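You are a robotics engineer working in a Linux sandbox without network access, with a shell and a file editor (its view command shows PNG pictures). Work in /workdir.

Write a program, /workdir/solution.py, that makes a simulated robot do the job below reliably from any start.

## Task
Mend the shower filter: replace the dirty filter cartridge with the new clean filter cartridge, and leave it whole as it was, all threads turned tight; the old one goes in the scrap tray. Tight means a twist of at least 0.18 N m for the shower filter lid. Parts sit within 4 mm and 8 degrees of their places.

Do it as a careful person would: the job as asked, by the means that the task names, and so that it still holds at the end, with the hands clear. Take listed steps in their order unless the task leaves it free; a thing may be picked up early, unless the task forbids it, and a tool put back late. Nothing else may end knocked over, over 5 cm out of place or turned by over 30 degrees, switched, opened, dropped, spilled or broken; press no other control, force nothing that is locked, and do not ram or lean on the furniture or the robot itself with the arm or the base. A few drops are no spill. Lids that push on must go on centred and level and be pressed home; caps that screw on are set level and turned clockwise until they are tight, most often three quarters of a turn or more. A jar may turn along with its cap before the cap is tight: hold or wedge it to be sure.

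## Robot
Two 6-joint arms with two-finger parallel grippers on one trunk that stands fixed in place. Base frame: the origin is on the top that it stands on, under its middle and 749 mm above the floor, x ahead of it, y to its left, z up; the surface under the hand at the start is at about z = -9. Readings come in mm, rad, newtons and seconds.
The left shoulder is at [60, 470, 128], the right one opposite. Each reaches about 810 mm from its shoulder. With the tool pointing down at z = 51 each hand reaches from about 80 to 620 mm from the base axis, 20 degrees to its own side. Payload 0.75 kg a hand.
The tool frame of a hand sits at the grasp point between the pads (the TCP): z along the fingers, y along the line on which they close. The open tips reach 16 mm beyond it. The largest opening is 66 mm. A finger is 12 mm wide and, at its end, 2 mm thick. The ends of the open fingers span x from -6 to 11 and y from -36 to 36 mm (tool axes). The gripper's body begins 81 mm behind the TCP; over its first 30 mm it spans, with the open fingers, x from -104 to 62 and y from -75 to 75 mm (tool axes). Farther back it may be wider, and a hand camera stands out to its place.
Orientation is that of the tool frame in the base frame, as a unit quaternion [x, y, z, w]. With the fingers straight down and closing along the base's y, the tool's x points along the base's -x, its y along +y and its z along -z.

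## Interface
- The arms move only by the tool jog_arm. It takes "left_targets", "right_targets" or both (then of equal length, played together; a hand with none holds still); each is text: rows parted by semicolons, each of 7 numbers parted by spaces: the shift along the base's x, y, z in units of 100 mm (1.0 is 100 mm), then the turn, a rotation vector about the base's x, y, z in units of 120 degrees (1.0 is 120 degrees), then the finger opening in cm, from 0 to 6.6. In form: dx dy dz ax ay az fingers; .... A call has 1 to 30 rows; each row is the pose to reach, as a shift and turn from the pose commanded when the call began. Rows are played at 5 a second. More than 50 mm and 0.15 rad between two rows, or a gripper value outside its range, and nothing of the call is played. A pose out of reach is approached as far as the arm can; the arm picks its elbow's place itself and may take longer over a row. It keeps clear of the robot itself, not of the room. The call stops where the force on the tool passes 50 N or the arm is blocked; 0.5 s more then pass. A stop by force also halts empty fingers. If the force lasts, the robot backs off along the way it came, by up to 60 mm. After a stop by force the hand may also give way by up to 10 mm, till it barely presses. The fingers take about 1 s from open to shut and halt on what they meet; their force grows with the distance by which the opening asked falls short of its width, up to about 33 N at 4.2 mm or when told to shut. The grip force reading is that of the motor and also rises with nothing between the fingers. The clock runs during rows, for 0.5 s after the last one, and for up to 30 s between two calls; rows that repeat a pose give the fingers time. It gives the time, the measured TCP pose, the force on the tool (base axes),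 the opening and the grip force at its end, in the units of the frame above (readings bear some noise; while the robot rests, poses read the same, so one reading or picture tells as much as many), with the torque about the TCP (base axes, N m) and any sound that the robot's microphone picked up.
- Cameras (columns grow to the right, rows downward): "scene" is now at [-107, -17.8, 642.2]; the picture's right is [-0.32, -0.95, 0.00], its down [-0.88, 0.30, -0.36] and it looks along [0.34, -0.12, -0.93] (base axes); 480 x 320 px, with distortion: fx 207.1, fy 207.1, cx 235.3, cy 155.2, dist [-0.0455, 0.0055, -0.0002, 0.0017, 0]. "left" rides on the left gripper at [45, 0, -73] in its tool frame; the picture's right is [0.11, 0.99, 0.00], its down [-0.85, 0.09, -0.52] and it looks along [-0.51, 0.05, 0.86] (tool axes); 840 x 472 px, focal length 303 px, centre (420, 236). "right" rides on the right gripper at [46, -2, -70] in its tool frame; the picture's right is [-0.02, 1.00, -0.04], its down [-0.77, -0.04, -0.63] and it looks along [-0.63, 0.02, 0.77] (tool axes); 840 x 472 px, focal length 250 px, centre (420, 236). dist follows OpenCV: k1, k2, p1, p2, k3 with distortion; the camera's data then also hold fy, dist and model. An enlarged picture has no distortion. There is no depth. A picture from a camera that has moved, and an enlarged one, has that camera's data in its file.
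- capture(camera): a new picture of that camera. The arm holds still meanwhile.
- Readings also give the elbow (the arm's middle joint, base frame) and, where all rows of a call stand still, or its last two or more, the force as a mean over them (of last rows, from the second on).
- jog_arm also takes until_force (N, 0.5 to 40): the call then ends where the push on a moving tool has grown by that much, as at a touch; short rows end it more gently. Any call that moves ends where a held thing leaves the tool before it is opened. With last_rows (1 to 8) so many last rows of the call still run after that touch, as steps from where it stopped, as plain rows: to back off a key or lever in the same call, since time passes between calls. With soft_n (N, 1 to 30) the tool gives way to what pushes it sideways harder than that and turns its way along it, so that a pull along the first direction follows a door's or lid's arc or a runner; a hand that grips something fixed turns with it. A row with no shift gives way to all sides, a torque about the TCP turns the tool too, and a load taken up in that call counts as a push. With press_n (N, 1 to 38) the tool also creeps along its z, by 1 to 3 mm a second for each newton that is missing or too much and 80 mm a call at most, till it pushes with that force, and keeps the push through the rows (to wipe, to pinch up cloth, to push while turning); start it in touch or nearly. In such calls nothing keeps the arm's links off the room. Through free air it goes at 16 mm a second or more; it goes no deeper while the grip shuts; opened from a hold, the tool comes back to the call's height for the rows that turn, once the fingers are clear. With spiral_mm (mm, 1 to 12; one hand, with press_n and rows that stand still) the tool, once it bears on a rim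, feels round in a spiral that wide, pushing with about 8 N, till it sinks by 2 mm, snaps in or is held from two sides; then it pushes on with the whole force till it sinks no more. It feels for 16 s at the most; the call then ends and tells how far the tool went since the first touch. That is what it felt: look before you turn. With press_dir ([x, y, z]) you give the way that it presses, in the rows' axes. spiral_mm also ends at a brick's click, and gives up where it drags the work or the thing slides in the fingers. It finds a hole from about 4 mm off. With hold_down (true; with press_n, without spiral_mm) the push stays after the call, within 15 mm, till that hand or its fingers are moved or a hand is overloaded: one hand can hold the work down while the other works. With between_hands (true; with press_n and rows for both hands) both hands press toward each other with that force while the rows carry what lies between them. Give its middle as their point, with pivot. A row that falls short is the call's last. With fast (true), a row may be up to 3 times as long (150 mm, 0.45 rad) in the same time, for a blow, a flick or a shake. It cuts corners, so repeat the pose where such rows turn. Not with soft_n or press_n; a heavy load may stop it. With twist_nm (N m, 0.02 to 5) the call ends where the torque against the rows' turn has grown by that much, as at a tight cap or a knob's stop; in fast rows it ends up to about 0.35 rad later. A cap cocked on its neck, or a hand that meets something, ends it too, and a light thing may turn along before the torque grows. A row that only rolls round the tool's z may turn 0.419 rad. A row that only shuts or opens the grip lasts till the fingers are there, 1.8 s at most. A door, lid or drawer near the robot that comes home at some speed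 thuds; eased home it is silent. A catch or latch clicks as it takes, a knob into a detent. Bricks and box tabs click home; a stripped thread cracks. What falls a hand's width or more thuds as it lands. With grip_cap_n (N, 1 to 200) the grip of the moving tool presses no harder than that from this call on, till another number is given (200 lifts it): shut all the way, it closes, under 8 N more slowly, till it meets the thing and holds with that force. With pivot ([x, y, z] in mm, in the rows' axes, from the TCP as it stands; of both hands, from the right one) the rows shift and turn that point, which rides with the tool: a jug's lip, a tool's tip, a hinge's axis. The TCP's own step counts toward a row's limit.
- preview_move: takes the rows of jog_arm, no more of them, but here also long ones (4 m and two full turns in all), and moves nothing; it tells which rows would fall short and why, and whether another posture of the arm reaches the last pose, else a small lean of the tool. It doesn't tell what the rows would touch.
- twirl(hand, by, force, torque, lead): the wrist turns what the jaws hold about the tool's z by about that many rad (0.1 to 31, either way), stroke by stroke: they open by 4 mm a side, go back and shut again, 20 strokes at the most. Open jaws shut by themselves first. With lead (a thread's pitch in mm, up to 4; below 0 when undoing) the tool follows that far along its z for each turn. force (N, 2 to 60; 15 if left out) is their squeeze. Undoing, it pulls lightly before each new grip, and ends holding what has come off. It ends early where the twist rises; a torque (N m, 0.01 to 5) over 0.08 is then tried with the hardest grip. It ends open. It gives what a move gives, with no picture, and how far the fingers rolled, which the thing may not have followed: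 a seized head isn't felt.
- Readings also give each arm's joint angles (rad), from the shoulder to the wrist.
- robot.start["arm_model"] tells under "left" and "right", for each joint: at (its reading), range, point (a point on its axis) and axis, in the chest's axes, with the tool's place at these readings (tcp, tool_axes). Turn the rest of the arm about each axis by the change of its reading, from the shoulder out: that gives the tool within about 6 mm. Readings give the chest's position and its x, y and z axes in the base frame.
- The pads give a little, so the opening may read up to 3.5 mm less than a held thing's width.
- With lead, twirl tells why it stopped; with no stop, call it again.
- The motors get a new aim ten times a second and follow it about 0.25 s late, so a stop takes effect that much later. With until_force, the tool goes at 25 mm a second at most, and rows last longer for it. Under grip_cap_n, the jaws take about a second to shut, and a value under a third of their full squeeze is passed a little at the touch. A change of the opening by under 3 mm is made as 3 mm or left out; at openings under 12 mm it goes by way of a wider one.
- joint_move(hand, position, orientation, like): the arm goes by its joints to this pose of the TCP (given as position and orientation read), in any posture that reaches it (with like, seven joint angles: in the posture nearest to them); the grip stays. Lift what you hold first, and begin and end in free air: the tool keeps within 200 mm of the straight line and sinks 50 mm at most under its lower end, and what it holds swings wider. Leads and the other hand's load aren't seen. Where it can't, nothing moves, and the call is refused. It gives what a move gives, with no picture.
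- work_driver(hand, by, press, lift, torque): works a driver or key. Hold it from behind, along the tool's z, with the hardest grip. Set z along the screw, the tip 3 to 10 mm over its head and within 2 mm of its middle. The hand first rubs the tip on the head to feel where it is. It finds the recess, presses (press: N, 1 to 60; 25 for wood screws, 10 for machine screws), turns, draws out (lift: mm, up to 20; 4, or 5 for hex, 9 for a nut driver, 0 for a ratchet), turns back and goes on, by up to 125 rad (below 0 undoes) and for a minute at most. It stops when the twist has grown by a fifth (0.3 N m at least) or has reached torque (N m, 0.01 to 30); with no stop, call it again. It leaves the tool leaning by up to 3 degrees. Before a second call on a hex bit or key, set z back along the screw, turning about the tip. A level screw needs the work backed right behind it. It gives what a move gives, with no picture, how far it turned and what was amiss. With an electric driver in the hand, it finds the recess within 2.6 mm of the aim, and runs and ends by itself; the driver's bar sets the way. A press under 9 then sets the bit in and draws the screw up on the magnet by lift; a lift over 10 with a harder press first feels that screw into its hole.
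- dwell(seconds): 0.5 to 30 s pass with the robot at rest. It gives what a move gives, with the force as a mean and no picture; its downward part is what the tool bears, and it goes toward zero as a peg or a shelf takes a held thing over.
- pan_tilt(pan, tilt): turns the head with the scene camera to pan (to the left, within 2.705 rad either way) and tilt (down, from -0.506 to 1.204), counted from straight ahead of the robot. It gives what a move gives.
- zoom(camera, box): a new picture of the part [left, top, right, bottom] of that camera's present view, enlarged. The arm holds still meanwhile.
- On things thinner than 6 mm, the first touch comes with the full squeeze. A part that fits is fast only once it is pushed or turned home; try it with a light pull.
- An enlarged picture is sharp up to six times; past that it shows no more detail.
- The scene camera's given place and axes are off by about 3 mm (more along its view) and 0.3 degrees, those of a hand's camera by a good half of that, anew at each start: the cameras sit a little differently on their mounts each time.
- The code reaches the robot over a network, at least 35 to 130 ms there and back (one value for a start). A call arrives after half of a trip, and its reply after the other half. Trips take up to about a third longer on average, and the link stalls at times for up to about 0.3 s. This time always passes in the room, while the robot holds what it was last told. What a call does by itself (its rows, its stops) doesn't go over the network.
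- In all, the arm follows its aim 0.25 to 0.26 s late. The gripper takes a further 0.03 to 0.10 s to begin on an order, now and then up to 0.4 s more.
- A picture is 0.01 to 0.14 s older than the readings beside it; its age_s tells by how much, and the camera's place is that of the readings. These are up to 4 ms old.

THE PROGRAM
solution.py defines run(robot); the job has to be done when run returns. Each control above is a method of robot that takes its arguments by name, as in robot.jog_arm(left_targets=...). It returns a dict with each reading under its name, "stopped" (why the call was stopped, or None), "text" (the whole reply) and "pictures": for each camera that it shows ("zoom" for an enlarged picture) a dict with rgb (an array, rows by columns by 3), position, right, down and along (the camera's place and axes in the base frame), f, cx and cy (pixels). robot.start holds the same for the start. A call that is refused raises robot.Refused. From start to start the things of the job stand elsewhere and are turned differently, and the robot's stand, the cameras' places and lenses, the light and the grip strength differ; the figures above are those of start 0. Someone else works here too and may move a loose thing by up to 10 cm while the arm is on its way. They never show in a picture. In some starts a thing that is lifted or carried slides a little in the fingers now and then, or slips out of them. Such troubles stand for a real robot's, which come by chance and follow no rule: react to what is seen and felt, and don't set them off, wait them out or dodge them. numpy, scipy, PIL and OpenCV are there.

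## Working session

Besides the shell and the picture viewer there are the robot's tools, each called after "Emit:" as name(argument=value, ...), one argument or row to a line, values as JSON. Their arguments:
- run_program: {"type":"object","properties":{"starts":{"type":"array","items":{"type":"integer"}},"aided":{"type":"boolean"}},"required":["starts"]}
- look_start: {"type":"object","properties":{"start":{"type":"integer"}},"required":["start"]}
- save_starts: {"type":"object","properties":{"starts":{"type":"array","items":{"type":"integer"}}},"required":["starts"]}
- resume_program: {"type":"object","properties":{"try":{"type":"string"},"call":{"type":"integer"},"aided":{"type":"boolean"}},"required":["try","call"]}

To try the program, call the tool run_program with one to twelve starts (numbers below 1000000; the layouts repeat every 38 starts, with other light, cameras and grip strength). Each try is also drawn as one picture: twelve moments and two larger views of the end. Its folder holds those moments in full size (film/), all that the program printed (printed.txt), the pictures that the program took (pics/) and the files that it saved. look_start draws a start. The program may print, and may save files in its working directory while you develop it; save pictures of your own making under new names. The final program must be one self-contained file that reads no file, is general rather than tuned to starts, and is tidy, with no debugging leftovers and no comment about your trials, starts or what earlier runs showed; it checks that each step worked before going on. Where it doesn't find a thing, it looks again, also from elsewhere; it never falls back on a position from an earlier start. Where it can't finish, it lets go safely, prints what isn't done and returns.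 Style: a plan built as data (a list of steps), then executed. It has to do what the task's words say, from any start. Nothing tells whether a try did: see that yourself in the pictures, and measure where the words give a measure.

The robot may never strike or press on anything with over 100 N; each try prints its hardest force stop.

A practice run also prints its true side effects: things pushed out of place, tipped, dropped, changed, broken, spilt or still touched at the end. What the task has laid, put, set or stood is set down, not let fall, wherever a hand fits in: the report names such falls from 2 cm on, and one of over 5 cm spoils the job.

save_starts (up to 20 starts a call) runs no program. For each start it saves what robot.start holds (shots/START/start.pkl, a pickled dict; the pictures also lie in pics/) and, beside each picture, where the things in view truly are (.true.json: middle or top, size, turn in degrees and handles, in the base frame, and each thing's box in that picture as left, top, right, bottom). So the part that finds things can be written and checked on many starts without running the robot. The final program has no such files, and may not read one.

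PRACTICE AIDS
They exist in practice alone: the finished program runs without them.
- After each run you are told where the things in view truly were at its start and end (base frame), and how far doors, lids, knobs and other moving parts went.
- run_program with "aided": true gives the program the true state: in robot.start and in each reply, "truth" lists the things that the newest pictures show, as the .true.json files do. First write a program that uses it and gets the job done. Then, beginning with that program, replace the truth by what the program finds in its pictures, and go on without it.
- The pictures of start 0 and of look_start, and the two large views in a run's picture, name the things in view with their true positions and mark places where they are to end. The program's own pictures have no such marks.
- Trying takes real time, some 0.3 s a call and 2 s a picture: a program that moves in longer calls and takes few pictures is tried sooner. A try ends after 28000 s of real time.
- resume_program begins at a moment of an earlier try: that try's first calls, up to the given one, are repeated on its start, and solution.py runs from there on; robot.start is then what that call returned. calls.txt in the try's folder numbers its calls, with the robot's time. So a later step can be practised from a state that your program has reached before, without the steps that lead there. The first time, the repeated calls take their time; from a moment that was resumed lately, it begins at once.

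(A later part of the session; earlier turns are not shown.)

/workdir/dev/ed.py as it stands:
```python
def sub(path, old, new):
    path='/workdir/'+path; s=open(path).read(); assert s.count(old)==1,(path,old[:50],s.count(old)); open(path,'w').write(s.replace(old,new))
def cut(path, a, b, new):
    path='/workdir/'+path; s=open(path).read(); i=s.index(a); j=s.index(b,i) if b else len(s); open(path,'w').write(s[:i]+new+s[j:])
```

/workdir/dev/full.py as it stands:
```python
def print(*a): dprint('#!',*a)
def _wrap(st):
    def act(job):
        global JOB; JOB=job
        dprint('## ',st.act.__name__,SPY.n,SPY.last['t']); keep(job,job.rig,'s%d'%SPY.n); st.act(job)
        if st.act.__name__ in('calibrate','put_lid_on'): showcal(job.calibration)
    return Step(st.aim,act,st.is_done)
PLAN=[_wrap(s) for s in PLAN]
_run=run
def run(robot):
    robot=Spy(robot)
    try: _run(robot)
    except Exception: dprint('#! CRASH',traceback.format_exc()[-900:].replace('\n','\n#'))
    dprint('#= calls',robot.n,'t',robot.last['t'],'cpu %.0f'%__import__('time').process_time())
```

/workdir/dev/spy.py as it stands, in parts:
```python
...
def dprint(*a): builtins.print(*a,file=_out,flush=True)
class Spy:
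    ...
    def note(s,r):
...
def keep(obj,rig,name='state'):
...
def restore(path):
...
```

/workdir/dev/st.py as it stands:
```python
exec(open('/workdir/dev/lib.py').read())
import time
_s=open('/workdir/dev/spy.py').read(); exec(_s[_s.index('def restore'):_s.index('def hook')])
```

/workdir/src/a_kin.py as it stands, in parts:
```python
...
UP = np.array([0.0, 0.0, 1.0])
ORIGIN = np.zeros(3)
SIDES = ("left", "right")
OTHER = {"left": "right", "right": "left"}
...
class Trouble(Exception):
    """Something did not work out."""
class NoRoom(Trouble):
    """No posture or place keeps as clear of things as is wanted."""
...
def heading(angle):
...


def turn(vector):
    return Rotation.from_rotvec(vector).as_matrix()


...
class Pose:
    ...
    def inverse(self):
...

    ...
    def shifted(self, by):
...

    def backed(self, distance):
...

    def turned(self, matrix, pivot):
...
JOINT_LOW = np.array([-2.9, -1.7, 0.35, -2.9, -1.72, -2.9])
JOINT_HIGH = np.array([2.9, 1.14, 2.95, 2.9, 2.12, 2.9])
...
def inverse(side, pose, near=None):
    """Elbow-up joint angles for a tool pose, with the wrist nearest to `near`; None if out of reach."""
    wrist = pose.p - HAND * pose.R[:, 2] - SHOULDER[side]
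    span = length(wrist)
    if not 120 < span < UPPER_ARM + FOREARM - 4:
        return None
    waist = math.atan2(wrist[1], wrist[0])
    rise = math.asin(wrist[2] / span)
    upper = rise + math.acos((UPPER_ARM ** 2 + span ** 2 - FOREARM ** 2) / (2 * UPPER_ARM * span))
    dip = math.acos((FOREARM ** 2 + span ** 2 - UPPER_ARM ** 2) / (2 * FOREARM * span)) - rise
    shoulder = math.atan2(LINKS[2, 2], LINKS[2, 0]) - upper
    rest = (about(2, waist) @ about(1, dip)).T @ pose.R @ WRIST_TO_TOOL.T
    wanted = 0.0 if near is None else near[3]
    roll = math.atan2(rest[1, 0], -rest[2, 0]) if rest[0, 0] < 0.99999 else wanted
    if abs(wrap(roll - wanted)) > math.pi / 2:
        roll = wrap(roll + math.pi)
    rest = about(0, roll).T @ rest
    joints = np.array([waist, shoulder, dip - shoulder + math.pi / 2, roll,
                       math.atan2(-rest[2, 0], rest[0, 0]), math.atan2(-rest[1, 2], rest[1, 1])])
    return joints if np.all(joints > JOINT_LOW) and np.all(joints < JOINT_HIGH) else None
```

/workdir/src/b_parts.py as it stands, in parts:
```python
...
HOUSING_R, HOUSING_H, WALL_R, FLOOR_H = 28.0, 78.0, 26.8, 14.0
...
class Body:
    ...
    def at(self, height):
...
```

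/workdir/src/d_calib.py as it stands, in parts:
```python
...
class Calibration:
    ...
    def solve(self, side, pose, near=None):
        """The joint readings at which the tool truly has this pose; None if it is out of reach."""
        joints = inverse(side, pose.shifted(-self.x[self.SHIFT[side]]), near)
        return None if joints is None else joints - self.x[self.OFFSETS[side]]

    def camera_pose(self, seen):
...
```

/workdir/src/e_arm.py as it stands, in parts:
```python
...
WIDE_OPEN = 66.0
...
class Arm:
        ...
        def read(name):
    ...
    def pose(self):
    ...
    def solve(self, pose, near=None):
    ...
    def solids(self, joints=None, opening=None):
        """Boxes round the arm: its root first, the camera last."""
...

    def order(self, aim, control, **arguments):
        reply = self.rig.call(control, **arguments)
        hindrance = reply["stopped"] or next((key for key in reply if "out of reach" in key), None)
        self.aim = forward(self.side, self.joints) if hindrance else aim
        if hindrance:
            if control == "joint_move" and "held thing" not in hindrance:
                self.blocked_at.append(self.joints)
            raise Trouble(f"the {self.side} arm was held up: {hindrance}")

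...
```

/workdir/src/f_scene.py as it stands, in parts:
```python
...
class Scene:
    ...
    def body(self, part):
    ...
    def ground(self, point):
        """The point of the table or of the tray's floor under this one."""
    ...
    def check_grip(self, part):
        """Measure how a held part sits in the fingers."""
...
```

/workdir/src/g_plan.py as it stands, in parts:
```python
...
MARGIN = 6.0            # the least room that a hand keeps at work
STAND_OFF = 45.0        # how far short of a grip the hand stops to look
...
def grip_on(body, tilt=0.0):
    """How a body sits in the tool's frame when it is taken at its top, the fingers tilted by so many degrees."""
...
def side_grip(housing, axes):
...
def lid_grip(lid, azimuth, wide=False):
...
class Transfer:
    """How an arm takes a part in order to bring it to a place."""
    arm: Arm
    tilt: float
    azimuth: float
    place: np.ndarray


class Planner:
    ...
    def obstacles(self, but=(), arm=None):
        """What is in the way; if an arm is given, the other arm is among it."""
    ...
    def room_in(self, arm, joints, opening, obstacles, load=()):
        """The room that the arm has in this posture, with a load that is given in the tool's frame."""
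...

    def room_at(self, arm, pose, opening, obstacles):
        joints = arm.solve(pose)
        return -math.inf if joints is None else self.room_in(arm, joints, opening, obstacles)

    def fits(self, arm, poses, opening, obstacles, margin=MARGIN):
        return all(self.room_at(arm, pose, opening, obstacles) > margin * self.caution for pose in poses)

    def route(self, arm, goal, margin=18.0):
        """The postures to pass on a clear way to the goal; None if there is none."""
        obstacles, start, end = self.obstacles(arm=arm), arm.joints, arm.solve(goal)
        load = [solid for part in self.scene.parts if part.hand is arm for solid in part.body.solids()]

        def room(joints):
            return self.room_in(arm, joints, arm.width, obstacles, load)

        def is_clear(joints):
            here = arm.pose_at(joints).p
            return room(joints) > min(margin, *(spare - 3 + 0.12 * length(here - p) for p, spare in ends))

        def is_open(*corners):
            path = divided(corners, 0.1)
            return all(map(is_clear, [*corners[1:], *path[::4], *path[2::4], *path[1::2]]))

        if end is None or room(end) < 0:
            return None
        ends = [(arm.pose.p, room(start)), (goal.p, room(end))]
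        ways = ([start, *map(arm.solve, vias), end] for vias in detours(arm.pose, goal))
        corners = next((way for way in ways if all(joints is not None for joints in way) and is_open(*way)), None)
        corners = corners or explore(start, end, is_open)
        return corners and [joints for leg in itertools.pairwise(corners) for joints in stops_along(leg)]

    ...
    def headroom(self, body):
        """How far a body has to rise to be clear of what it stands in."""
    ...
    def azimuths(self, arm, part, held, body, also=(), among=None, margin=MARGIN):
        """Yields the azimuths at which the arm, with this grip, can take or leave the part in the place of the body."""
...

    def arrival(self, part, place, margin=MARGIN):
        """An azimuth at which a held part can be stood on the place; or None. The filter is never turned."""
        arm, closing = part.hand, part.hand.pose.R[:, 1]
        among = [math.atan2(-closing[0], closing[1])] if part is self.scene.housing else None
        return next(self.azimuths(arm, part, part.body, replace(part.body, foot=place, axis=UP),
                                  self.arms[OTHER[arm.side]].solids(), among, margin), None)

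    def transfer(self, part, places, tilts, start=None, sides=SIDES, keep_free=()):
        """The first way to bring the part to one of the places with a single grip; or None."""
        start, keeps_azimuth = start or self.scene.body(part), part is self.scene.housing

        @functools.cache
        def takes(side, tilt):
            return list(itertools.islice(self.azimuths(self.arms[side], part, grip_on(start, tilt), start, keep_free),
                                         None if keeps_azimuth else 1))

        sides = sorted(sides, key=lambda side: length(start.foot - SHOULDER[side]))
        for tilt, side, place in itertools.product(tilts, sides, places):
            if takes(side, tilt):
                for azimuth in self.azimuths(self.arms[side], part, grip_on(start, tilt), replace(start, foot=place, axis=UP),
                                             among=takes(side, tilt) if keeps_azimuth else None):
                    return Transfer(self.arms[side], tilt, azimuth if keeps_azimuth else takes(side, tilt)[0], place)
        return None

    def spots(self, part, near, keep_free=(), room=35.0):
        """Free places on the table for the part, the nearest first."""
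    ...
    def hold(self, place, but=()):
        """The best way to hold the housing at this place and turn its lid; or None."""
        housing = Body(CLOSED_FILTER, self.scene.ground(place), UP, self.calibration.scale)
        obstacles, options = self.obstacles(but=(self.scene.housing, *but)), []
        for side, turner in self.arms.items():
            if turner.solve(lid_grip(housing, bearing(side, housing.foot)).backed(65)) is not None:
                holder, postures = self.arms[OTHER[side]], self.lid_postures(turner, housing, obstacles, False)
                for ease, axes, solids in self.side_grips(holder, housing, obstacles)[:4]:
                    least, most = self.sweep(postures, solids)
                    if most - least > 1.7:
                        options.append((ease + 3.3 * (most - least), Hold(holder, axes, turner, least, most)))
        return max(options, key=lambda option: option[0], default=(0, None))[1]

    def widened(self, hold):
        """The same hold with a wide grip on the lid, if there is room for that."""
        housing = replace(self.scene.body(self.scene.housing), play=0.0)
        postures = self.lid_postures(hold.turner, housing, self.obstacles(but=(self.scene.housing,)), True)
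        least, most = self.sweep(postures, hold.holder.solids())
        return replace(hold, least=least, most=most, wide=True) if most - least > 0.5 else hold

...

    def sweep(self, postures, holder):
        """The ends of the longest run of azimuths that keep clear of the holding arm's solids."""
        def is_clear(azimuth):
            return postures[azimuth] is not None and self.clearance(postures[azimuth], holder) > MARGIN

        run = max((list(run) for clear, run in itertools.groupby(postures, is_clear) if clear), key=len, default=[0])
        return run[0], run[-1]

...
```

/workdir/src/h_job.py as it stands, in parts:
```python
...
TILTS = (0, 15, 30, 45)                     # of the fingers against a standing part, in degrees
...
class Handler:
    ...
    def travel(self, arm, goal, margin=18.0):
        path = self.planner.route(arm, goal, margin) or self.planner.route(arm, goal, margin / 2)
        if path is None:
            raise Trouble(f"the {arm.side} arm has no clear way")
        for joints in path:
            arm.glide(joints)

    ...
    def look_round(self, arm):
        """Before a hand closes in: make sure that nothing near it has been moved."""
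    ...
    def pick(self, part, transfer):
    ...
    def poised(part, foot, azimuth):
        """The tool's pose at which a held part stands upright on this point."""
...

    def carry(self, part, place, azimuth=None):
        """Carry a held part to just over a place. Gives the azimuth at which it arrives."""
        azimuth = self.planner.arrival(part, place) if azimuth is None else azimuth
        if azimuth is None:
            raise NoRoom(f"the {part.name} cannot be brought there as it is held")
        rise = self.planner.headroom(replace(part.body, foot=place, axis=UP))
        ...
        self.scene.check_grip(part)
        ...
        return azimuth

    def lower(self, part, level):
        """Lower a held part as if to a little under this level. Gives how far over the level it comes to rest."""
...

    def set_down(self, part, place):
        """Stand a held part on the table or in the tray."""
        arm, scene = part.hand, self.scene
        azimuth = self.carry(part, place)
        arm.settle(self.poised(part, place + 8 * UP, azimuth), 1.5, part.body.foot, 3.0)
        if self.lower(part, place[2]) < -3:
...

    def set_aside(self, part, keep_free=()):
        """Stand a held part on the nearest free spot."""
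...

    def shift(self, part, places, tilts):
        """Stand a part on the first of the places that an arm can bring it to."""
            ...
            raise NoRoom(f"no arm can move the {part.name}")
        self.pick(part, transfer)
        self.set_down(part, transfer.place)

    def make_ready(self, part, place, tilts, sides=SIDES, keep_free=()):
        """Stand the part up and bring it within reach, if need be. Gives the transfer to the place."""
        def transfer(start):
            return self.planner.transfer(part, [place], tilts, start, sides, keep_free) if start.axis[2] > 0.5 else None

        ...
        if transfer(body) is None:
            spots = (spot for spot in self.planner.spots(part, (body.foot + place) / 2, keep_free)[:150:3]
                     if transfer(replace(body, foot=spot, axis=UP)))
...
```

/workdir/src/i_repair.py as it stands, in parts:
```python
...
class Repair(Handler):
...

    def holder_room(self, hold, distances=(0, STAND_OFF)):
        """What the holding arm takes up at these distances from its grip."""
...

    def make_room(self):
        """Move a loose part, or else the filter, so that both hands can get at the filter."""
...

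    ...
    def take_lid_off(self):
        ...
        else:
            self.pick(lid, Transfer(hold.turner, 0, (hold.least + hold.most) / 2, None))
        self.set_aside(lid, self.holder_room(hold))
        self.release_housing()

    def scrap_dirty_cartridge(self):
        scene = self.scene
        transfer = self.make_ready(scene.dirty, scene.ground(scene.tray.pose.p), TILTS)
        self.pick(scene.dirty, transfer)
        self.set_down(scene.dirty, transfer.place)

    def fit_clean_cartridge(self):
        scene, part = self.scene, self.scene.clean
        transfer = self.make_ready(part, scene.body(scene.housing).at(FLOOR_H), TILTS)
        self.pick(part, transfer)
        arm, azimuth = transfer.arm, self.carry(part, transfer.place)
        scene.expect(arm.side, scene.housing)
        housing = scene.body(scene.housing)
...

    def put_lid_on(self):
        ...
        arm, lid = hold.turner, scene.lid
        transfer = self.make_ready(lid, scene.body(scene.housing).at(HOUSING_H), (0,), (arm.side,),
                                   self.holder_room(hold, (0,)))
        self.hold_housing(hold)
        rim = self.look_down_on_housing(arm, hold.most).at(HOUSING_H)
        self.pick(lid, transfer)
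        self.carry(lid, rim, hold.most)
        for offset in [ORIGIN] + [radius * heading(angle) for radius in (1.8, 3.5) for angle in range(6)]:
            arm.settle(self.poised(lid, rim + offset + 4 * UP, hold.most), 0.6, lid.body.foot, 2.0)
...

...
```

```bash
cd /workdir && sed -n 166,180p runs/041_start18/out.txt | cut -c1-200; echo; awk '/^  20[5-9] |^  21[0-9] |^  24[5-9] |^  25[0-6] /{f=1} /^  22[0-9] |^  25[7-9] /{f=0} f' runs/041_start27/out.txt | cut -c1-180; grep '^#' runs/041_start27/out.txt | sed -n 5,32p | cut -c1-140
```

```text
  128 jog_ L n2 d(0.0 0.0 0.2) r44 > (17.2 182.3 144.8) q2.01 F(1 3 -4) T-0.07 w18.2 | lid 8,163,101 y-14 t1 | dirty 9,163,54 y136 t1
  129 jog_ L n2 d(0.0 0.0 0.2) r44 > (17.2 182.4 145.1) q2.78 F(-0 1 -2) T-0.08 w18.2 | housi 9,163,32 y136 t1 | lid 8,163,101 y30 t1
  130 jog_ L n4 d(1.2 0.2 13.1) r1 > (16.7 184.0 153.8) q2.78 F(-2 -0 -6) T0.08 w18.2 | lid 8,164,110 y30 t2
# comes_off True
  131 jog_ L n8 d(-0.5 3.1 36.7) r1 > (16.7 185.3 191.3) q2.79 F(0 1 -6) T-0.01 w18.2 | lid 8,166,147 y30 t2
  132 zoom camera=left
 grip lid q0.64 top[ 2.9 -0.4  4.7] ax[1.6 0. ] err [-0.  -1.7  2.7]
#! While trying to unscrew the lid and stand it aside: there is no free spot for the lid.
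  133 jog_ L n2 d(0.1 0.2 -1.4) r1 > (17.1 185.4 191.3) q2.79 F(-0 -1 -5) T-0.01 w18.2 | lid 9,166,147 y30 t2
  134 zoom camera=left
 grip lid q0.61 top[ 2.7 -0.5  4.7] ax[1.5 0.1] err [-0.3 -1.5  2.6]
#! While trying to unscrew the lid and stand it aside: the left arm has no clear way.
  135 jog_ L n2 d(0.4 0.1 0.4) r0 > (16.7 186.1 192.2) q2.79 F(-1 3 -6) T0.09 w18.2 | lid 8,167,148 y30 t2
  136 zoom camera=left
 grip lid q0.62 top[ 2.8 -0.1  4.5] ax[1.6 0. ] err [-0.1 -1.4  2.7]

  205 join hand=left position=[118.3 131.3  97.2]
  206 join hand=left position=[209.2  60.5 108.5]
  207 join hand=left position=[198.9  57.2 144.3]
  208 join hand=left position=[ 71.7 106.4 201.3]
  209 join hand=left position=[101.   48.5 147.7]
  210 zoom camera=scene
 review ok
  211 zoom camera=left
 sight left dirty cartridge True q0.64 pl0.3~0.2 su[1.6] err [-3.8  5.8 -3.4]
  212 jog_ L n4 d(-0.9 1.5 -20.1) r1 > (100.4 51.5 125.5) q-0.46 F(-0 -1 3) T0.00 w57.1
  213 zoom camera=left
 sight left dirty cartridge True q0.65 pl0.3~0.2 su[1.4] err [-4.1  5.6 -3.6]
  214 jog_ L n7 d(-6.0 -8.4 -29.5) r0 > (96.0 43.9 94.5) q-0.46 F(1 -1 4) T0.02 w57.1
  215 jog_ L n2 d(6.9 -3.4 4.9) r1 > (98.2 43.9 95.4) q-0.46 F(-1 8 -1) T-0.02 w57.1
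  216 jog_ L n3 d(0.0 0.0 0.0) r0 > (98.0 43.8 95.6) q-0.46 F(-2 7 -1) T-0.05 w31.2 | housi 101,49,31 y-39 t0 | dirty 101,49,52 y-39 t1
  217 jog_ L n14 d(-2.5 2.8 81.2) r1 > (97.8 43.5 167.3) q-0.43 F(0 -2 -5) T-0.07 w31.2 | housi 101,50,31 y-39 t0 | dirty 100,48,124 y-39 t1
  218 zoom camera=left
 grip dirty cartridge q0.77 top[ 0.5 -0.3 -3.5] ax[-14.8   0.5] err [-3.8  5.7 -3.5]
#! While trying to put the dirty cartridge in the scrap tray: the dirty cartridge cannot be brought there as it is held.
  219 jog_ L n2 d(-0.6 -1.1 -3.3) r1 > (97.5 43.6 167.3) q-0.43 F(-1 3 -5) T0.04 w31.2 | dirty 100,49,124 y-39 t1
  245 jog_ L n4 d(5.5 -4.4 -14.4) r1 > (42.1 90.7 111.5) q0.48 F(-1 -0 3) T0.10 w57.1
  246 zoom camera=left
 sight left dirty cartridge True q0.68 pl0.0~1.5 su[1.1] err [-3.7  5.8 -3.1]
  247 jog_ L n6 d(1.8 -7.6 -28.9) r1 > (43.1 83.4 82.4) q0.49 F(-1 -0 3) T-0.04 w57.1
  248 jog_ L n3 d(0.0 0.0 0.0) r0 > (43.7 82.7 82.5) q0.50 F(-1 1 4) T-0.03 w31.0 | dirty 48,87,39 y-6 t0
  249 jog_ L n4 d(-3.0 -4.6 24.1) r2 > (44.5 83.6 95.2) q0.49 F(-0 -1 -6) T0.02 w31.0 | dirty 48,89,52 y-6 t0
  250 zoom camera=left
 grip dirty cartridge q0.65 top[ 0.1 -0.  -4.3] ax[-14.8   0. ] err [-3.9  5.6 -2.7]
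  251 join hand=left position=[141.2 144.2 177. ] | dirty 142,156,123 y-44 t8
  252 join hand=left position=[ 36.7 251.3 128.4] | dirty 40,254,83 y170 t1
  253 zoom camera=left
 grip dirty cartridge q0.69 top[-0.8  0.2 -3.9] ax[-14.9  -0.1] err [-3.4  5.7 -1.7]
  254 zoom camera=scene
 review ok
  255 jog_ L n7 d(0.0 -2.0 -38.2) r1 > (38.4 249.9 89.8) q-2.89 F(1 -1 3) T0.13 w31.0 | dirty 41,253,48 y170 t1
#! While trying to put the dirty cartridge in the scrap tray: the left arm cannot reach that far.
  256 jog_ L n7 d(1.5 -3.7 42.2) r2 > (38.8 250.2 125.8) q-2.89 F(0 0 -5) T-0.07 w31.0 | dirty 41,253,84 y169 t1
# table -13.3~3.4 scale 0.930 l [ 0.2  0.3  0.4 -0.6 -0.1  0.1]~[0.8 0.3 0.4 0.1 0.4 0.8] r [-0.9  0.7 -0.2  3.3  1.4 -2.1]~[0.7 0.3 0.3 0.2
##  take_lid_off 64 79.5
# pick filter left tilt 0
# lower filter 1.1 err [-3.6  5.  -7. ]
# hold left range 4.2
# comes_off False
# comes_off False
# comes_off True
# lower lid 3.5 err [-3.7  6.4 -2.3]
# released q0.68 pl-0.1~0.3
##  scrap_dirty_cartridge 199 251.1
# pick dirty cartridge left tilt 15
#! While trying to put the dirty cartridge in the scrap tray: the dirty cartridge cannot be brought there as it is held.
# lower dirty cartridge 0.8 err [-3.5  3.6 -3.6]
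##  scrap_dirty_cartridge 237 299.5
# pick dirty cartridge left tilt 15
#! While trying to put the dirty cartridge in the scrap tray: the left arm cannot reach that far.
# lower dirty cartridge -0.3 err [-4.1  3.3 -4.4]
##  scrap_dirty_cartridge 275 348.7
# pick dirty cartridge left tilt 15
# lower dirty cartridge 2.4 err [-3.8  5.1 -1.6]
##  fit_clean_cartridge 301 382.2
# pick clean cartridge right tilt 0
# lower clean cartridge -5.0 err [-3.9  5.6 -3.2]
# lower clean cartridge -0.4 err [-5.1  5.  -2.5]
##  put_lid_on 336 426.6
# hold left range 3.9
# pick lid right tilt 0
```

```bash
cd /workdir && python3 - <<'EOF'
import sys; sys.path.insert(0,'dev')
from ed import *
sub('dev/full.py',"def print(*a): dprint('#!',*a)","def print(*a):\n    dprint('#!',*a)\n    if 'While' in a[0]: keep(JOB,JOB.rig,'t%d'%SPY.n)")
EOF
cat > /tmp/t18.py <<'EOF'
exec(open('/workdir/dev/st.py').read())
J=restore('runs/041_start18/s66.pkl'); S=J.scene; P=J.planner
hold=P.hold(S.body(S.housing).foot)
hold.holder.joints=hold.holder.solve(side_grip(S.body(S.housing),hold.axes)); hold.holder.width=50
arm=hold.turner; arm.joints=arm.solve(lid_grip(S.body(S.lid),hold.most).shifted(50*UP)); arm.width=18
S.note(S.lid,body=grip_on(S.body(S.lid)),hand=arm)
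print(arm.joints)
for c in (1,.65):
  P.caution=c
  for kf in (J.holder_room(hold),()):
    sp=P.spots(S.lid,S.body(S.lid).foot,kf)
    ok=[(s,P.arrival(S.lid,s,12)) for s in sp]; ok=[o for o in ok if o[1] is not None]
    print(c,len(sp),len(ok),[o[0][:2] for o in ok[:8]])
s,az=ok[0]
goal=J.poised(S.lid,s+14*UP,P.arrival(S.lid,s)); print(arm.solve(goal))
ob=P.obstacles(arm=arm); load=S.lid.body.solids()
print([round(P.room_in(arm,q,18,ob,load)) for q in np.linspace(arm.joints,arm.solve(goal),12)])
for m in (18,9,5,3):
    t=time.time(); r=P.route(arm,goal,m); print(m,r and len(r),time.time()-t)
EOF
python3 /tmp/t18.py
```

```text
[-1.67 -0.17  1.9  -0.07  1.48 -2.79]
1 119 0 []
1 190 2 [array([168., 204.]), array([168., 222.])]
0.65 172 2 [array([186., 222.]), array([186., 240.])]
0.65 260 8 [array([150., 204.]), array([150., 222.]), array([168., 204.]), array([168., 222.]), array([186., 186.]), array([186., 204.]), array([186., 222.]), array([186., 240.])]
[-1.17 -0.13  2.23 -0.07  1.11 -1.83]
[10, 0, -9, -5, -10, -15, -21, -15, -14, -15, -11, -4]
18 None 0.004388570785522461
9 None 0.004358053207397461
5 None 0.004387855529785156
3 None 0.00428462028503418
```

View /workdir/runs/041_start18/film.png

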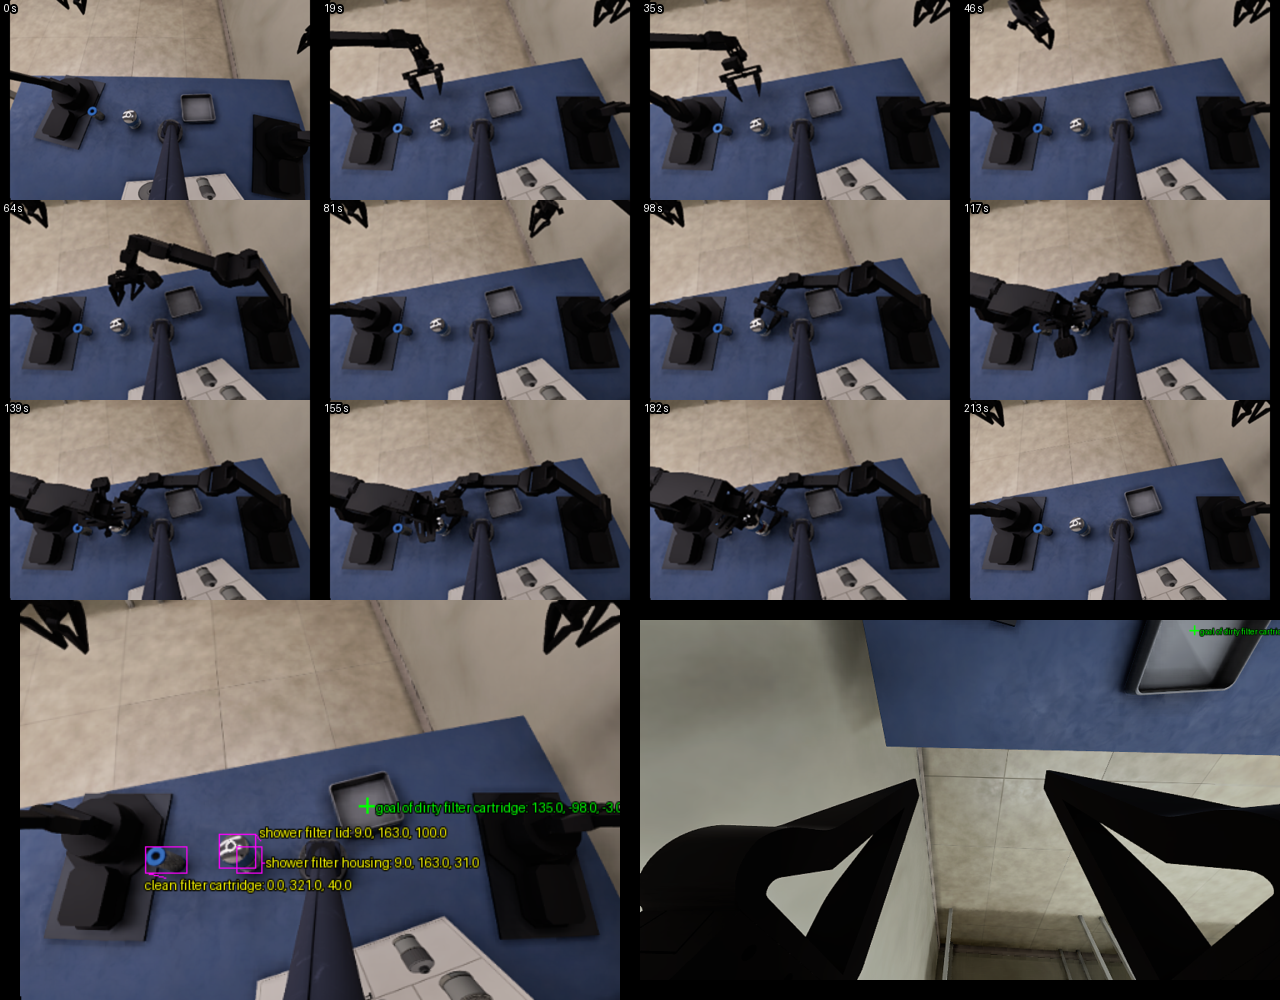

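```bash
cd /workdir && cat > /tmp/e2.py <<'EOF'
import sys; sys.path.insert(0,'dev')
from ed import *
sub('src/a_kin.py','''    joints = np.array([waist, shoulder, dip - shoulder + math.pi / 2, roll,
                       math.atan2(-rest[2, 0], rest[0, 0]), math.atan2(-rest[1, 2], rest[1, 1])])
    return joints if np.all(joints > JOINT_LOW) and np.all(joints < JOINT_HIGH) else None
''','''    return np.array([waist, shoulder, dip - shoulder + math.pi / 2, roll,
                     math.atan2(-rest[2, 0], rest[0, 0]), math.atan2(-rest[1, 2], rest[1, 1])])


def travel_left(joints):
    """How far (rad) the joints are from the nearest end of their ranges."""
    return float(np.minimum(joints - JOINT_LOW, JOINT_HIGH - joints).min())
''')
sub('src/d_calib.py','''        joints = inverse(side, pose.shifted(-self.x[self.SHIFT[side]]), near)
        return None if joints is None else joints - self.x[self.OFFSETS[side]]
''','''        joints, offsets = inverse(side, pose.shifted(-self.x[self.SHIFT[side]]), near), self.x[self.OFFSETS[side]]
        return None if joints is None or travel_left(joints - offsets) < 0 else joints - offsets
''')
cut('src/g_plan.py','    def room_at(','    def route(','''    def fits(self, arm, poses, opening, obstacles, margin=MARGIN):
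        """Whether the arm reaches all these poses with room, and with travel of its joints, to spare."""
        return all(joints is not None and travel_left(joints) > 0.08 * self.caution
                   and self.room_in(arm, joints, opening, obstacles) > margin * self.caution
                   for joints in map(arm.solve, poses))

''')
cut('src/g_plan.py','    def arrival(','    def transfer(','''    def arrivals(self, part, places, among=None):
        """Yields places on which a held part can be stood, each with an azimuth. The filter is never turned."""
        arm, closing = part.hand, part.hand.pose.R[:, 1]
        if part is self.scene.housing:
            among = [math.atan2(-closing[0], closing[1])]
        for margin, place in itertools.product((2 * MARGIN, MARGIN, MARGIN / 3), places):
            for azimuth in self.azimuths(arm, part, part.body, replace(part.body, foot=place, axis=UP),
                                         self.arms[OTHER[arm.side]].solids(), among, margin):
                yield place, azimuth

''')
sub('src/g_plan.py','''    def arrivals(self, part, places, among=None):''','''    def arrivals(self, part, places):''')
sub('src/g_plan.py','''        if part is self.scene.housing:
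            among = [math.atan2(-closing[0], closing[1])]
''','''        among = [math.atan2(-closing[0], closing[1])] if part is self.scene.housing else None
''')
sub('src/h_job.py','''or self.planner.route(arm, goal, margin / 2)
        if path is None:
            raise Trouble(''','''or self.planner.route(arm, goal, margin * self.planner.caution / 2)
        if path is None:
            raise NoRoom(''')
cut('src/h_job.py','    def carry(','    def lower(','''    def carry(self, part, arrivals):
        """Carry a held part to just over the first (place, azimuth) that there is a way to, and give that pair."""
        for place, azimuth in itertools.islice(arrivals, 4):
            rise = self.planner.headroom(replace(part.body, foot=place, axis=UP))
            with contextlib.suppress(NoRoom):
                self.travel(part.hand, self.poised(part, place + rise * UP, azimuth))
                self.scene.check_grip(part)
                self.look_round(part.hand)
                return place, azimuth
        raise NoRoom(f"there is no way to put the {part.name} down as it is held")

''')
sub('src/h_job.py','''    def set_down(self, part, place):
        """Stand a held part on the table or in the tray."""
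        arm, scene = part.hand, self.scene
        azimuth = self.carry(part, place)
''','''    def set_down(self, part, places):
        """Stand a held part on one of these places, on the table or in the tray."""
        arm, scene = part.hand, self.scene
        place, azimuth = self.carry(part, self.planner.arrivals(part, places))
''')
cut('src/h_job.py','    def set_aside(','    def shift(','''    def set_aside(self, part):
        """Stand a held part on the nearest free spot, out of the other arm's way."""
        other = self.arms[OTHER[part.hand.side]]
        self.set_down(part, self.planner.spots(part, self.scene.body(part).foot, other.sweep(other.pose, STAND_OFF)))

''')
sub('src/e_arm.py','''    def order(self, aim''','''    def sweep(self, pose, distance):
        """The arm's solids at this pose and drawn back from it, with the fingers wide open."""
        postures = (self.solve(pose.backed(back)) for back in (0, distance))
        return [solid for joints in postures if joints is not None for solid in self.solids(joints, WIDE_OPEN)]

    def order(self, aim''')
sub('src/h_job.py','''        self.pick(part, transfer)
        self.set_down(part, transfer.place)

    def make_ready(self, part, place, tilts, sides=SIDES, keep_free=()):
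        """Stand the part up and bring it within reach, if need be. Gives the transfer to the place."""
        def transfer(start):
            return self.planner.transfer(part, [place], tilts''','''        self.pick(part, transfer)
        self.set_down(part, places)

    def make_ready(self, part, places, tilts, sides=SIDES, keep_free=()):
        """Stand the part up and bring it within reach, if need be. Gives the transfer to one of the places."""
        def transfer(start):
            return self.planner.transfer(part, places, tilts''')
sub('src/h_job.py','''(body.foot + place) / 2, keep_free)[:150:3]''','''(body.foot + places[0]) / 2, keep_free)[:200:2]''')
sub('src/g_plan.py','''    tilt: float
    azimuth: float
    place: np.ndarray
''','''    tilt: float
    azimuth: float
''')
sub('src/g_plan.py','''else takes(side, tilt)[0], place)''','''else takes(side, tilt)[0])''')
cut('src/i_repair.py','    def holder_room(','    def make_room(','''    def holder_room(self, hold, distance=STAND_OFF):
        return hold.holder.sweep(side_grip(self.scene.body(self.scene.housing), hold.axes), distance)

''')
sub('src/i_repair.py','''(hold.least + hold.most) / 2, None))
        self.set_aside(lid, self.holder_room(hold))''','''(hold.least + hold.most) / 2))
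        self.set_aside(lid)''')
sub('src/i_repair.py','''        transfer = self.make_ready(scene.dirty, scene.ground(scene.tray.pose.p), TILTS)
        self.pick(scene.dirty, transfer)
        self.set_down(scene.dirty, transfer.place)
''','''        places = [scene.ground(scene.tray.pose.p + offset) for offset in around(18)]
        self.pick(scene.dirty, self.make_ready(scene.dirty, places, TILTS))
        self.set_down(scene.dirty, places)
''')
sub('src/i_repair.py','''        transfer = self.make_ready(part, scene.body(scene.housing).at(FLOOR_H), TILTS)
        self.pick(part, transfer)
        arm, azimuth = transfer.arm, self.carry(part, transfer.place)
''','''        seats = [scene.body(scene.housing).at(FLOOR_H)]
        self.pick(part, self.make_ready(part, seats, TILTS))
        arm, azimuth = part.hand, self.carry(part, self.planner.arrivals(part, seats))[1]
''')
sub('src/i_repair.py','''        transfer = self.make_ready(lid, scene.body(scene.housing).at(HOUSING_H), (0,), (arm.side,),
                                   self.holder_room(hold, (0,)))
''','''        transfer = self.make_ready(lid, [scene.body(scene.housing).at(HOUSING_H)], (0,), (arm.side,),
                                   self.holder_room(hold, 0))
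''')
sub('src/i_repair.py','''        self.carry(lid, rim, hold.most)
        for offset in [ORIGIN] + [radius * heading(angle) for radius in (1.8, 3.5) for angle in range(6)]:''','''        self.carry(lid, [(rim, hold.most)])
        for offset in around(1.8, 3.5):''')
sub('src/a_kin.py','''def turn(vector):''','''def around(*radii):
    """The origin, and rings of six level offsets from it."""
    return [ORIGIN] + [radius * heading(sixth * math.pi / 3) for radius in radii for sixth in range(6)]


def turn(vector):''')
sub('src/g_plan.py','''        least, most = self.sweep(postures, hold.holder.solids())''','''        least, most = self.free_arc(postures, hold.holder.solids())''')
sub('src/g_plan.py','''least, most = self.sweep(postures, solids)''','''least, most = self.free_arc(postures, solids)''')
sub('src/g_plan.py','''def sweep(self, postures, holder)''','''def free_arc(self, postures, holder)''')
EOF
python3 /tmp/e2.py && dev/mk.sh full && grep -n "room_at\|\.place\b\|arrival(" src/*.py
```

```text
(no output)
```

Emit:
run_program(
  starts=[18,28],
  aided=true,
)

```text
start 18: the program ran to its end; ended at 616 s after 512 calls; force stops 0; side effects: none; picture: runs/042_start18/film.png
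truly, at the start (base frame, mm): shower filter housing middle [8.0, 162.0, 31.0], turned 135.0 degrees; clean filter cartridge middle [0.0, 321.0, 40.0], turned -19.0 degrees; shower filter lid middle [8.0, 162.0, 95.0], turned -176.0 degrees; scrap tray top [135.0, -98.0, -3.0], turned 105.0 degrees
truly, at the end (base frame, mm): shower filter housing middle [9.0, 163.0, 31.0], turned 138.0 degrees; clean filter cartridge middle [8.0, 163.0, 54.0], turned 77.0 degrees; shower filter lid middle [9.0, 163.0, 93.0], turned -116.0 degrees; dirty filter cartridge middle [149.0, -83.0, 44.0], turned 131.0 degrees; scrap tray top [136.0, -98.0, -3.0], turned 105.0 degrees

start 28: the program ran to its end; ended at 570 s after 466 calls; force stops 0; side effects: none; picture: runs/042_start28/film.png
truly, at the start (base frame, mm): shower filter housing middle [42.0, 98.0, 34.0], turned 127.0 degrees; clean filter cartridge middle [124.0, 0.0, 43.0], turned 148.0 degrees; shower filter lid middle [42.0, 98.0, 95.0], turned -53.0 degrees; scrap tray top [49.0, -159.0, 1.0], turned 88.0 degrees
truly, at the end (base frame, mm): shower filter housing middle [41.0, 98.0, 34.0], turned 128.0 degrees; clean filter cartridge middle [42.0, 97.0, 56.0], turned 128.0 degrees; shower filter lid middle [41.0, 98.0, 94.0], turned -156.0 degrees; dirty filter cartridge middle [48.0, -161.0, 47.0], turned 132.0 degrees; scrap tray top [49.0, -156.0, 1.0], turned 88.0 degrees
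```

```bash
cd /workdir && python3 dev/rep.py 042 | uniq -f1 | cut -c1-200; grep -h resists runs/042*/out.txt | sed 's/\[.*\(.\{60\}\)$/\1/'
```

```text
042_start18 filL0 r2.4 STUCK pl0.0 dirL0 cleL30 lidL0 W0.48 pl-0.7 filL0 DONE 512 t 614.8 cpu 77
042_start28 filL0 l4.2 STUCK 
   !193 there is no way to put the lid down as it is held. dirR0 cleL0 l3.3 lidR0 T0.39 pl-0.8 filL0 DONE 466 t 569.5 cpu 73
# resists 0.48 wide True idle 0.08 -1, 2, -3, -2, 10, 9, 16, 11, 15, 9, 15, 17, 17, 18, 48, 67]
# resists 0.39 wide False idle 0.08 8, 4, 6, 4, 8, 4, 7, 2, 4, 5, 4, 27, 49, 39, 35, 28, 35, 45]
```

Emit:
run_program(
  starts=[29,30,31,32,33,34,35,36,37],
  aided=true,
)

```text
start 29: the program ran to its end; ended at 405 s after 331 calls; force stops 0; side effects: none; picture: runs/043_start29/film.png
truly, at the start (base frame, mm): shower filter housing middle [113.0, 106.0, 31.0], turned 120.0 degrees; clean filter cartridge middle [134.0, 230.0, 40.0], turned -53.0 degrees; shower filter lid middle [113.0, 106.0, 98.0], turned 114.0 degrees; scrap tray top [93.0, -166.0, -5.0], turned 78.0 degrees
truly, at the end (base frame, mm): shower filter housing middle [113.0, 109.0, 31.0], turned 119.0 degrees; clean filter cartridge middle [113.0, 109.0, 54.0], turned 37.0 degrees; shower filter lid middle [113.0, 109.0, 96.0], turned -51.0 degrees; dirty filter cartridge middle [96.0, -163.0, 44.0], turned 59.0 degrees; scrap tray top [93.0, -166.0, -5.0], turned 78.0 degrees; scrap tray middle [93.0, -166.0, 6.0], turned 78.0 degrees

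start 30: the program ran to its end; ended at 431 s after 333 calls; force stops 0; side effects: none; picture: runs/043_start30/film.png
truly, at the start (base frame, mm): shower filter housing middle [168.0, 85.0, 34.0], turned 92.0 degrees; clean filter cartridge middle [89.0, 123.0, 43.0], turned 8.0 degrees; shower filter lid middle [168.0, 85.0, 100.0], turned 92.0 degrees; dirty filter cartridge middle [168.0, 85.0, 58.0], turned 92.0 degrees; scrap tray top [107.0, -151.0, -3.0], turned 107.0 degrees; scrap tray middle [107.0, -151.0, 7.0], turned 107.0 degrees
truly, at the end (base frame, mm): shower filter housing middle [173.0, 92.0, 34.0], turned 91.0 degrees; clean filter cartridge middle [172.0, 92.0, 58.0], turned 18.0 degrees; shower filter lid middle [173.0, 92.0, 100.0], turned -81.0 degrees; dirty filter cartridge middle [114.0, -138.0, 47.0], turned 81.0 degrees; scrap tray top [107.0, -151.0, -3.0], turned 107.0 degrees; scrap tray middle [107.0, -151.0, 7.0], turned 107.0 degrees

start 31: the program ran to its end; ended at 446 s after 353 calls; force stops 0; side effects: none; picture: runs/043_start31/film.png
truly, at the start (base frame, mm): shower filter housing middle [111.0, 95.0, 36.0], turned 94.0 degrees; clean filter cartridge middle [28.0, 173.0, 45.0], turned -82.0 degrees; shower filter lid middle [111.0, 95.0, 103.0], turned -28.0 degrees; scrap tray top [128.0, -118.0, 0.0], turned 93.0 degrees
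truly, at the end (base frame, mm): shower filter housing middle [110.0, 103.0, 36.0], turned 96.0 degrees; clean filter cartridge middle [110.0, 103.0, 60.0], turned -64.0 degrees; shower filter lid middle [110.0, 103.0, 102.0], turned 113.0 degrees; dirty filter cartridge middle [127.0, -124.0, 49.0], turned 88.0 degrees; scrap tray top [128.0, -118.0, 0.0], turned 93.0 degrees

start 32: the program ran to its end; ended at 448 s after 361 calls; force stops 0; side effects: none; picture: runs/043_start32/film.png
truly, at the start (base frame, mm): shower filter housing middle [194.0, -55.0, 30.0], turned -30.0 degrees; clean filter cartridge middle [99.0, -64.0, 38.0], turned 34.0 degrees; shower filter lid middle [194.0, -55.0, 91.0], turned 146.0 degrees; dirty filter cartridge middle [194.0, -55.0, 52.0], turned -30.0 degrees; scrap tray top [51.0, 183.0, -4.0], turned 110.0 degrees; leaflet middle [439.0, 107.0, 115.0], turned -92.0 degrees; scrap tray middle [51.0, 183.0, 6.0], turned 110.0 degrees
truly, at the end (base frame, mm): shower filter housing middle [190.0, -58.0, 30.0], turned -38.0 degrees; clean filter cartridge middle [190.0, -57.0, 52.0], turned -3.0 degrees; shower filter lid middle [190.0, -58.0, 91.0], turned -149.0 degrees; dirty filter cartridge middle [53.0, 184.0, 42.0], turned -49.0 degrees; scrap tray top [51.0, 183.0, -4.0], turned 110.0 degrees; leaflet middle [439.0, 107.0, 115.0], turned -92.0 degrees

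start 33: the program ran to its end; ended at 425 s after 339 calls; force stops 0; side effects: none; picture: runs/043_start33/film.png
truly, at the start (base frame, mm): shower filter housing middle [143.0, 54.0, 34.0], turned 53.0 degrees; clean filter cartridge middle [100.0, 198.0, 43.0], turned -178.0 degrees; shower filter lid middle [143.0, 54.0, 102.0], turned -160.0 degrees; scrap tray top [47.0, -173.0, -4.0], turned 89.0 degrees; scrap tray middle [47.0, -173.0, 8.0], turned 89.0 degrees
truly, at the end (base frame, mm): shower filter housing middle [145.0, 59.0, 34.0], turned 52.0 degrees; clean filter cartridge middle [144.0, 59.0, 59.0], turned -172.0 degrees; shower filter lid middle [145.0, 59.0, 102.0], turned 96.0 degrees; dirty filter cartridge middle [42.0, -174.0, 48.0], turned 67.0 degrees

start 34: the program ran to its end; ended at 487 s after 416 calls; force stops 0; side effects: none; picture: runs/043_start34/film.png
truly, at the start (base frame, mm): shower filter housing middle [64.0, 187.0, 38.0], turned 126.0 degrees; clean filter cartridge middle [203.0, 55.0, 46.0], turned 79.0 degrees; shower filter lid middle [64.0, 187.0, 101.0], turned -73.0 degrees; scrap tray top [0.0, -178.0, 2.0], turned 90.0 degrees
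truly, at the end (base frame, mm): shower filter housing middle [6.0, 310.0, 25.0], turned 171.0 degrees; clean filter cartridge middle [3.0, 287.0, 22.0], turned -176.0 degrees; shower filter lid middle [209.0, 326.0, 33.0], turned -44.0 degrees; dirty filter cartridge middle [-10.0, -184.0, 50.0], turned 158.0 degrees; scrap tray top [0.0, -178.0, 2.0], turned 90.0 degrees

start 35: the program ran to its end; ended at 568 s after 497 calls; force stops 0; side effects: none; picture: runs/043_start35/film.png
truly, at the start (base frame, mm): shower filter housing middle [101.0, -2.0, 36.0], turned 46.0 degrees; clean filter cartridge middle [248.0, 82.0, 45.0], turned -85.0 degrees; shower filter lid middle [101.0, -2.0, 99.0], turned 98.0 degrees; scrap tray top [77.0, -259.0, 1.0], turned 80.0 degrees; scrap tray middle [77.0, -259.0, 11.0], turned 80.0 degrees
truly, at the end (base frame, mm): shower filter housing middle [102.0, 2.0, 36.0], turned 46.0 degrees; clean filter cartridge middle [102.0, 3.0, 59.0], turned -46.0 degrees; shower filter lid middle [102.0, 2.0, 99.0], turned 69.0 degrees; dirty filter cartridge middle [86.0, -248.0, 49.0], turned 123.0 degrees; scrap tray top [77.0, -259.0, 1.0], turned 80.0 degrees; scrap tray middle [77.0, -259.0, 11.0], turned 80.0 degrees

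start 36: the program ran to its end; ended at 429 s after 356 calls; force stops 0; side effects: none; picture: runs/043_start36/film.png
truly, at the start (base frame, mm): shower filter housing middle [126.0, -4.0, 37.0], turned -144.0 degrees; clean filter cartridge middle [10.0, -106.0, 46.0], turned 72.0 degrees; shower filter lid middle [126.0, -4.0, 99.0], turned 68.0 degrees; scrap tray top [122.0, 194.0, 4.0], turned -95.0 degrees; leaflet middle [363.0, -88.0, 122.0], turned -79.0 degrees; scrap tray middle [122.0, 194.0, 14.0], turned -95.0 degrees
truly, at the end (base frame, mm): shower filter housing middle [125.0, 2.0, 37.0], turned -145.0 degrees; clean filter cartridge middle [125.0, 2.0, 59.0], turned -105.0 degrees; shower filter lid middle [125.0, 2.0, 97.0], turned -118.0 degrees; dirty filter cartridge middle [125.0, 198.0, 49.0], turned -140.0 degrees; scrap tray top [122.0, 194.0, 4.0], turned -95.0 degrees; leaflet middle [363.0, -88.0, 122.0], turned -79.0 degrees; scrap tray middle [122.0, 194.0, 14.0], turned -95.0 degrees

start 37: the program ran to its end; ended at 570 s after 469 calls; force stops 0; side effects: none; picture: runs/043_start37/film.png
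truly, at the start (base frame, mm): shower filter housing middle [86.0, 81.0, 32.0], turned -10.0 degrees; clean filter cartridge middle [159.0, -116.0, 40.0], turned 111.0 degrees; shower filter lid middle [86.0, 81.0, 95.0], turned -142.0 degrees; scrap tray top [143.0, 273.0, -3.0], turned -80.0 degrees; scrap tray middle [143.0, 273.0, 8.0], turned -80.0 degrees; leaflet middle [395.0, 32.0, 124.0], turned -106.0 degrees
truly, at the end (base frame, mm): shower filter housing middle [85.0, 79.0, 32.0], turned -15.0 degrees; clean filter cartridge middle [85.0, 79.0, 54.0], turned 122.0 degrees; shower filter lid middle [85.0, 79.0, 94.0], turned 25.0 degrees; dirty filter cartridge middle [152.0, 263.0, 44.0], turned -135.0 degrees; scrap tray top [143.0, 273.0, -3.0], turned -80.0 degrees; scrap tray middle [143.0, 273.0, 8.0], turned -80.0 degrees
```

```bash
cd /workdir && python3 dev/rep.py 043 | uniq -f1 | cut -c1-200
```

```text
043_start29 r5.4 pl-1.1 dirR15 cleL15 lidL0 T0.55 pl-1.3 DONE 331 t 404.0 cpu 57
043_start30 r5.4 STUCK pl-0.9 dirL15 cleL0 lidL0 T0.42 pl-1.0 DONE 333 t 430.3 cpu 57
043_start31 r5.4 pl0.3 dirL15 cleL0 lidL0 nosee221 
   !221 the lid is not where it was. lidL0 T0.41 pl-1.3 DONE 353 t 444.9 cpu 66
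043_start32 l5.4 STUCK pl-0.6 dirL0 cleR0 lidR0 T0.31 pl-1.1 DONE 361 t 446.9 cpu 57
043_start33 r5.4 pl-0.8 dirR0 cleL0 lidL0 T0.39 pl-1.1 DONE 339 t 424.4 cpu 61
043_start34 cleL0 r5.4 STUCK pl0.6 dirL45 cleL0 lidL0 nosee274 
   !274 the lid is not where it was. lidL15 
   !301 the fingers did not shut on the lid. lidL15 nosee314 
   !314 the lid is not where it was. nosee321 NOFIND MOVED NOFIND NOFIND NOFIND NOFIND NOFIND 
   !342 the filter is not to be seen. NOFIND NOFIND NOFIND NOFIND NOFIND 
   !416 the filter is not to be seen. 
   #! Not done: unscrew the lid and stand it aside; put the dir 416 t 485.4 cpu 113
043_start35 r1.8 STUCK STUCK STUCK pl-1.0 dirR15 cleL0 lidL0 T0.38 pl-0.2 DONE 497 t 567.3 cpu 56
043_start36 r3.9 pl-0.3 dirL0 cleR0 lidL0 T0.45 pl-1.1 DONE 356 t 428.7 cpu 58
043_start37 filL0 
   !92 there is no room to hold the filter. r3.0 STUCK pl-1.0 dirL15 cleR15 r2.7 lidL0 T0.25 W0.62 pl-0.8 filL0 DONE 469 t 568.7 cpu 70
```

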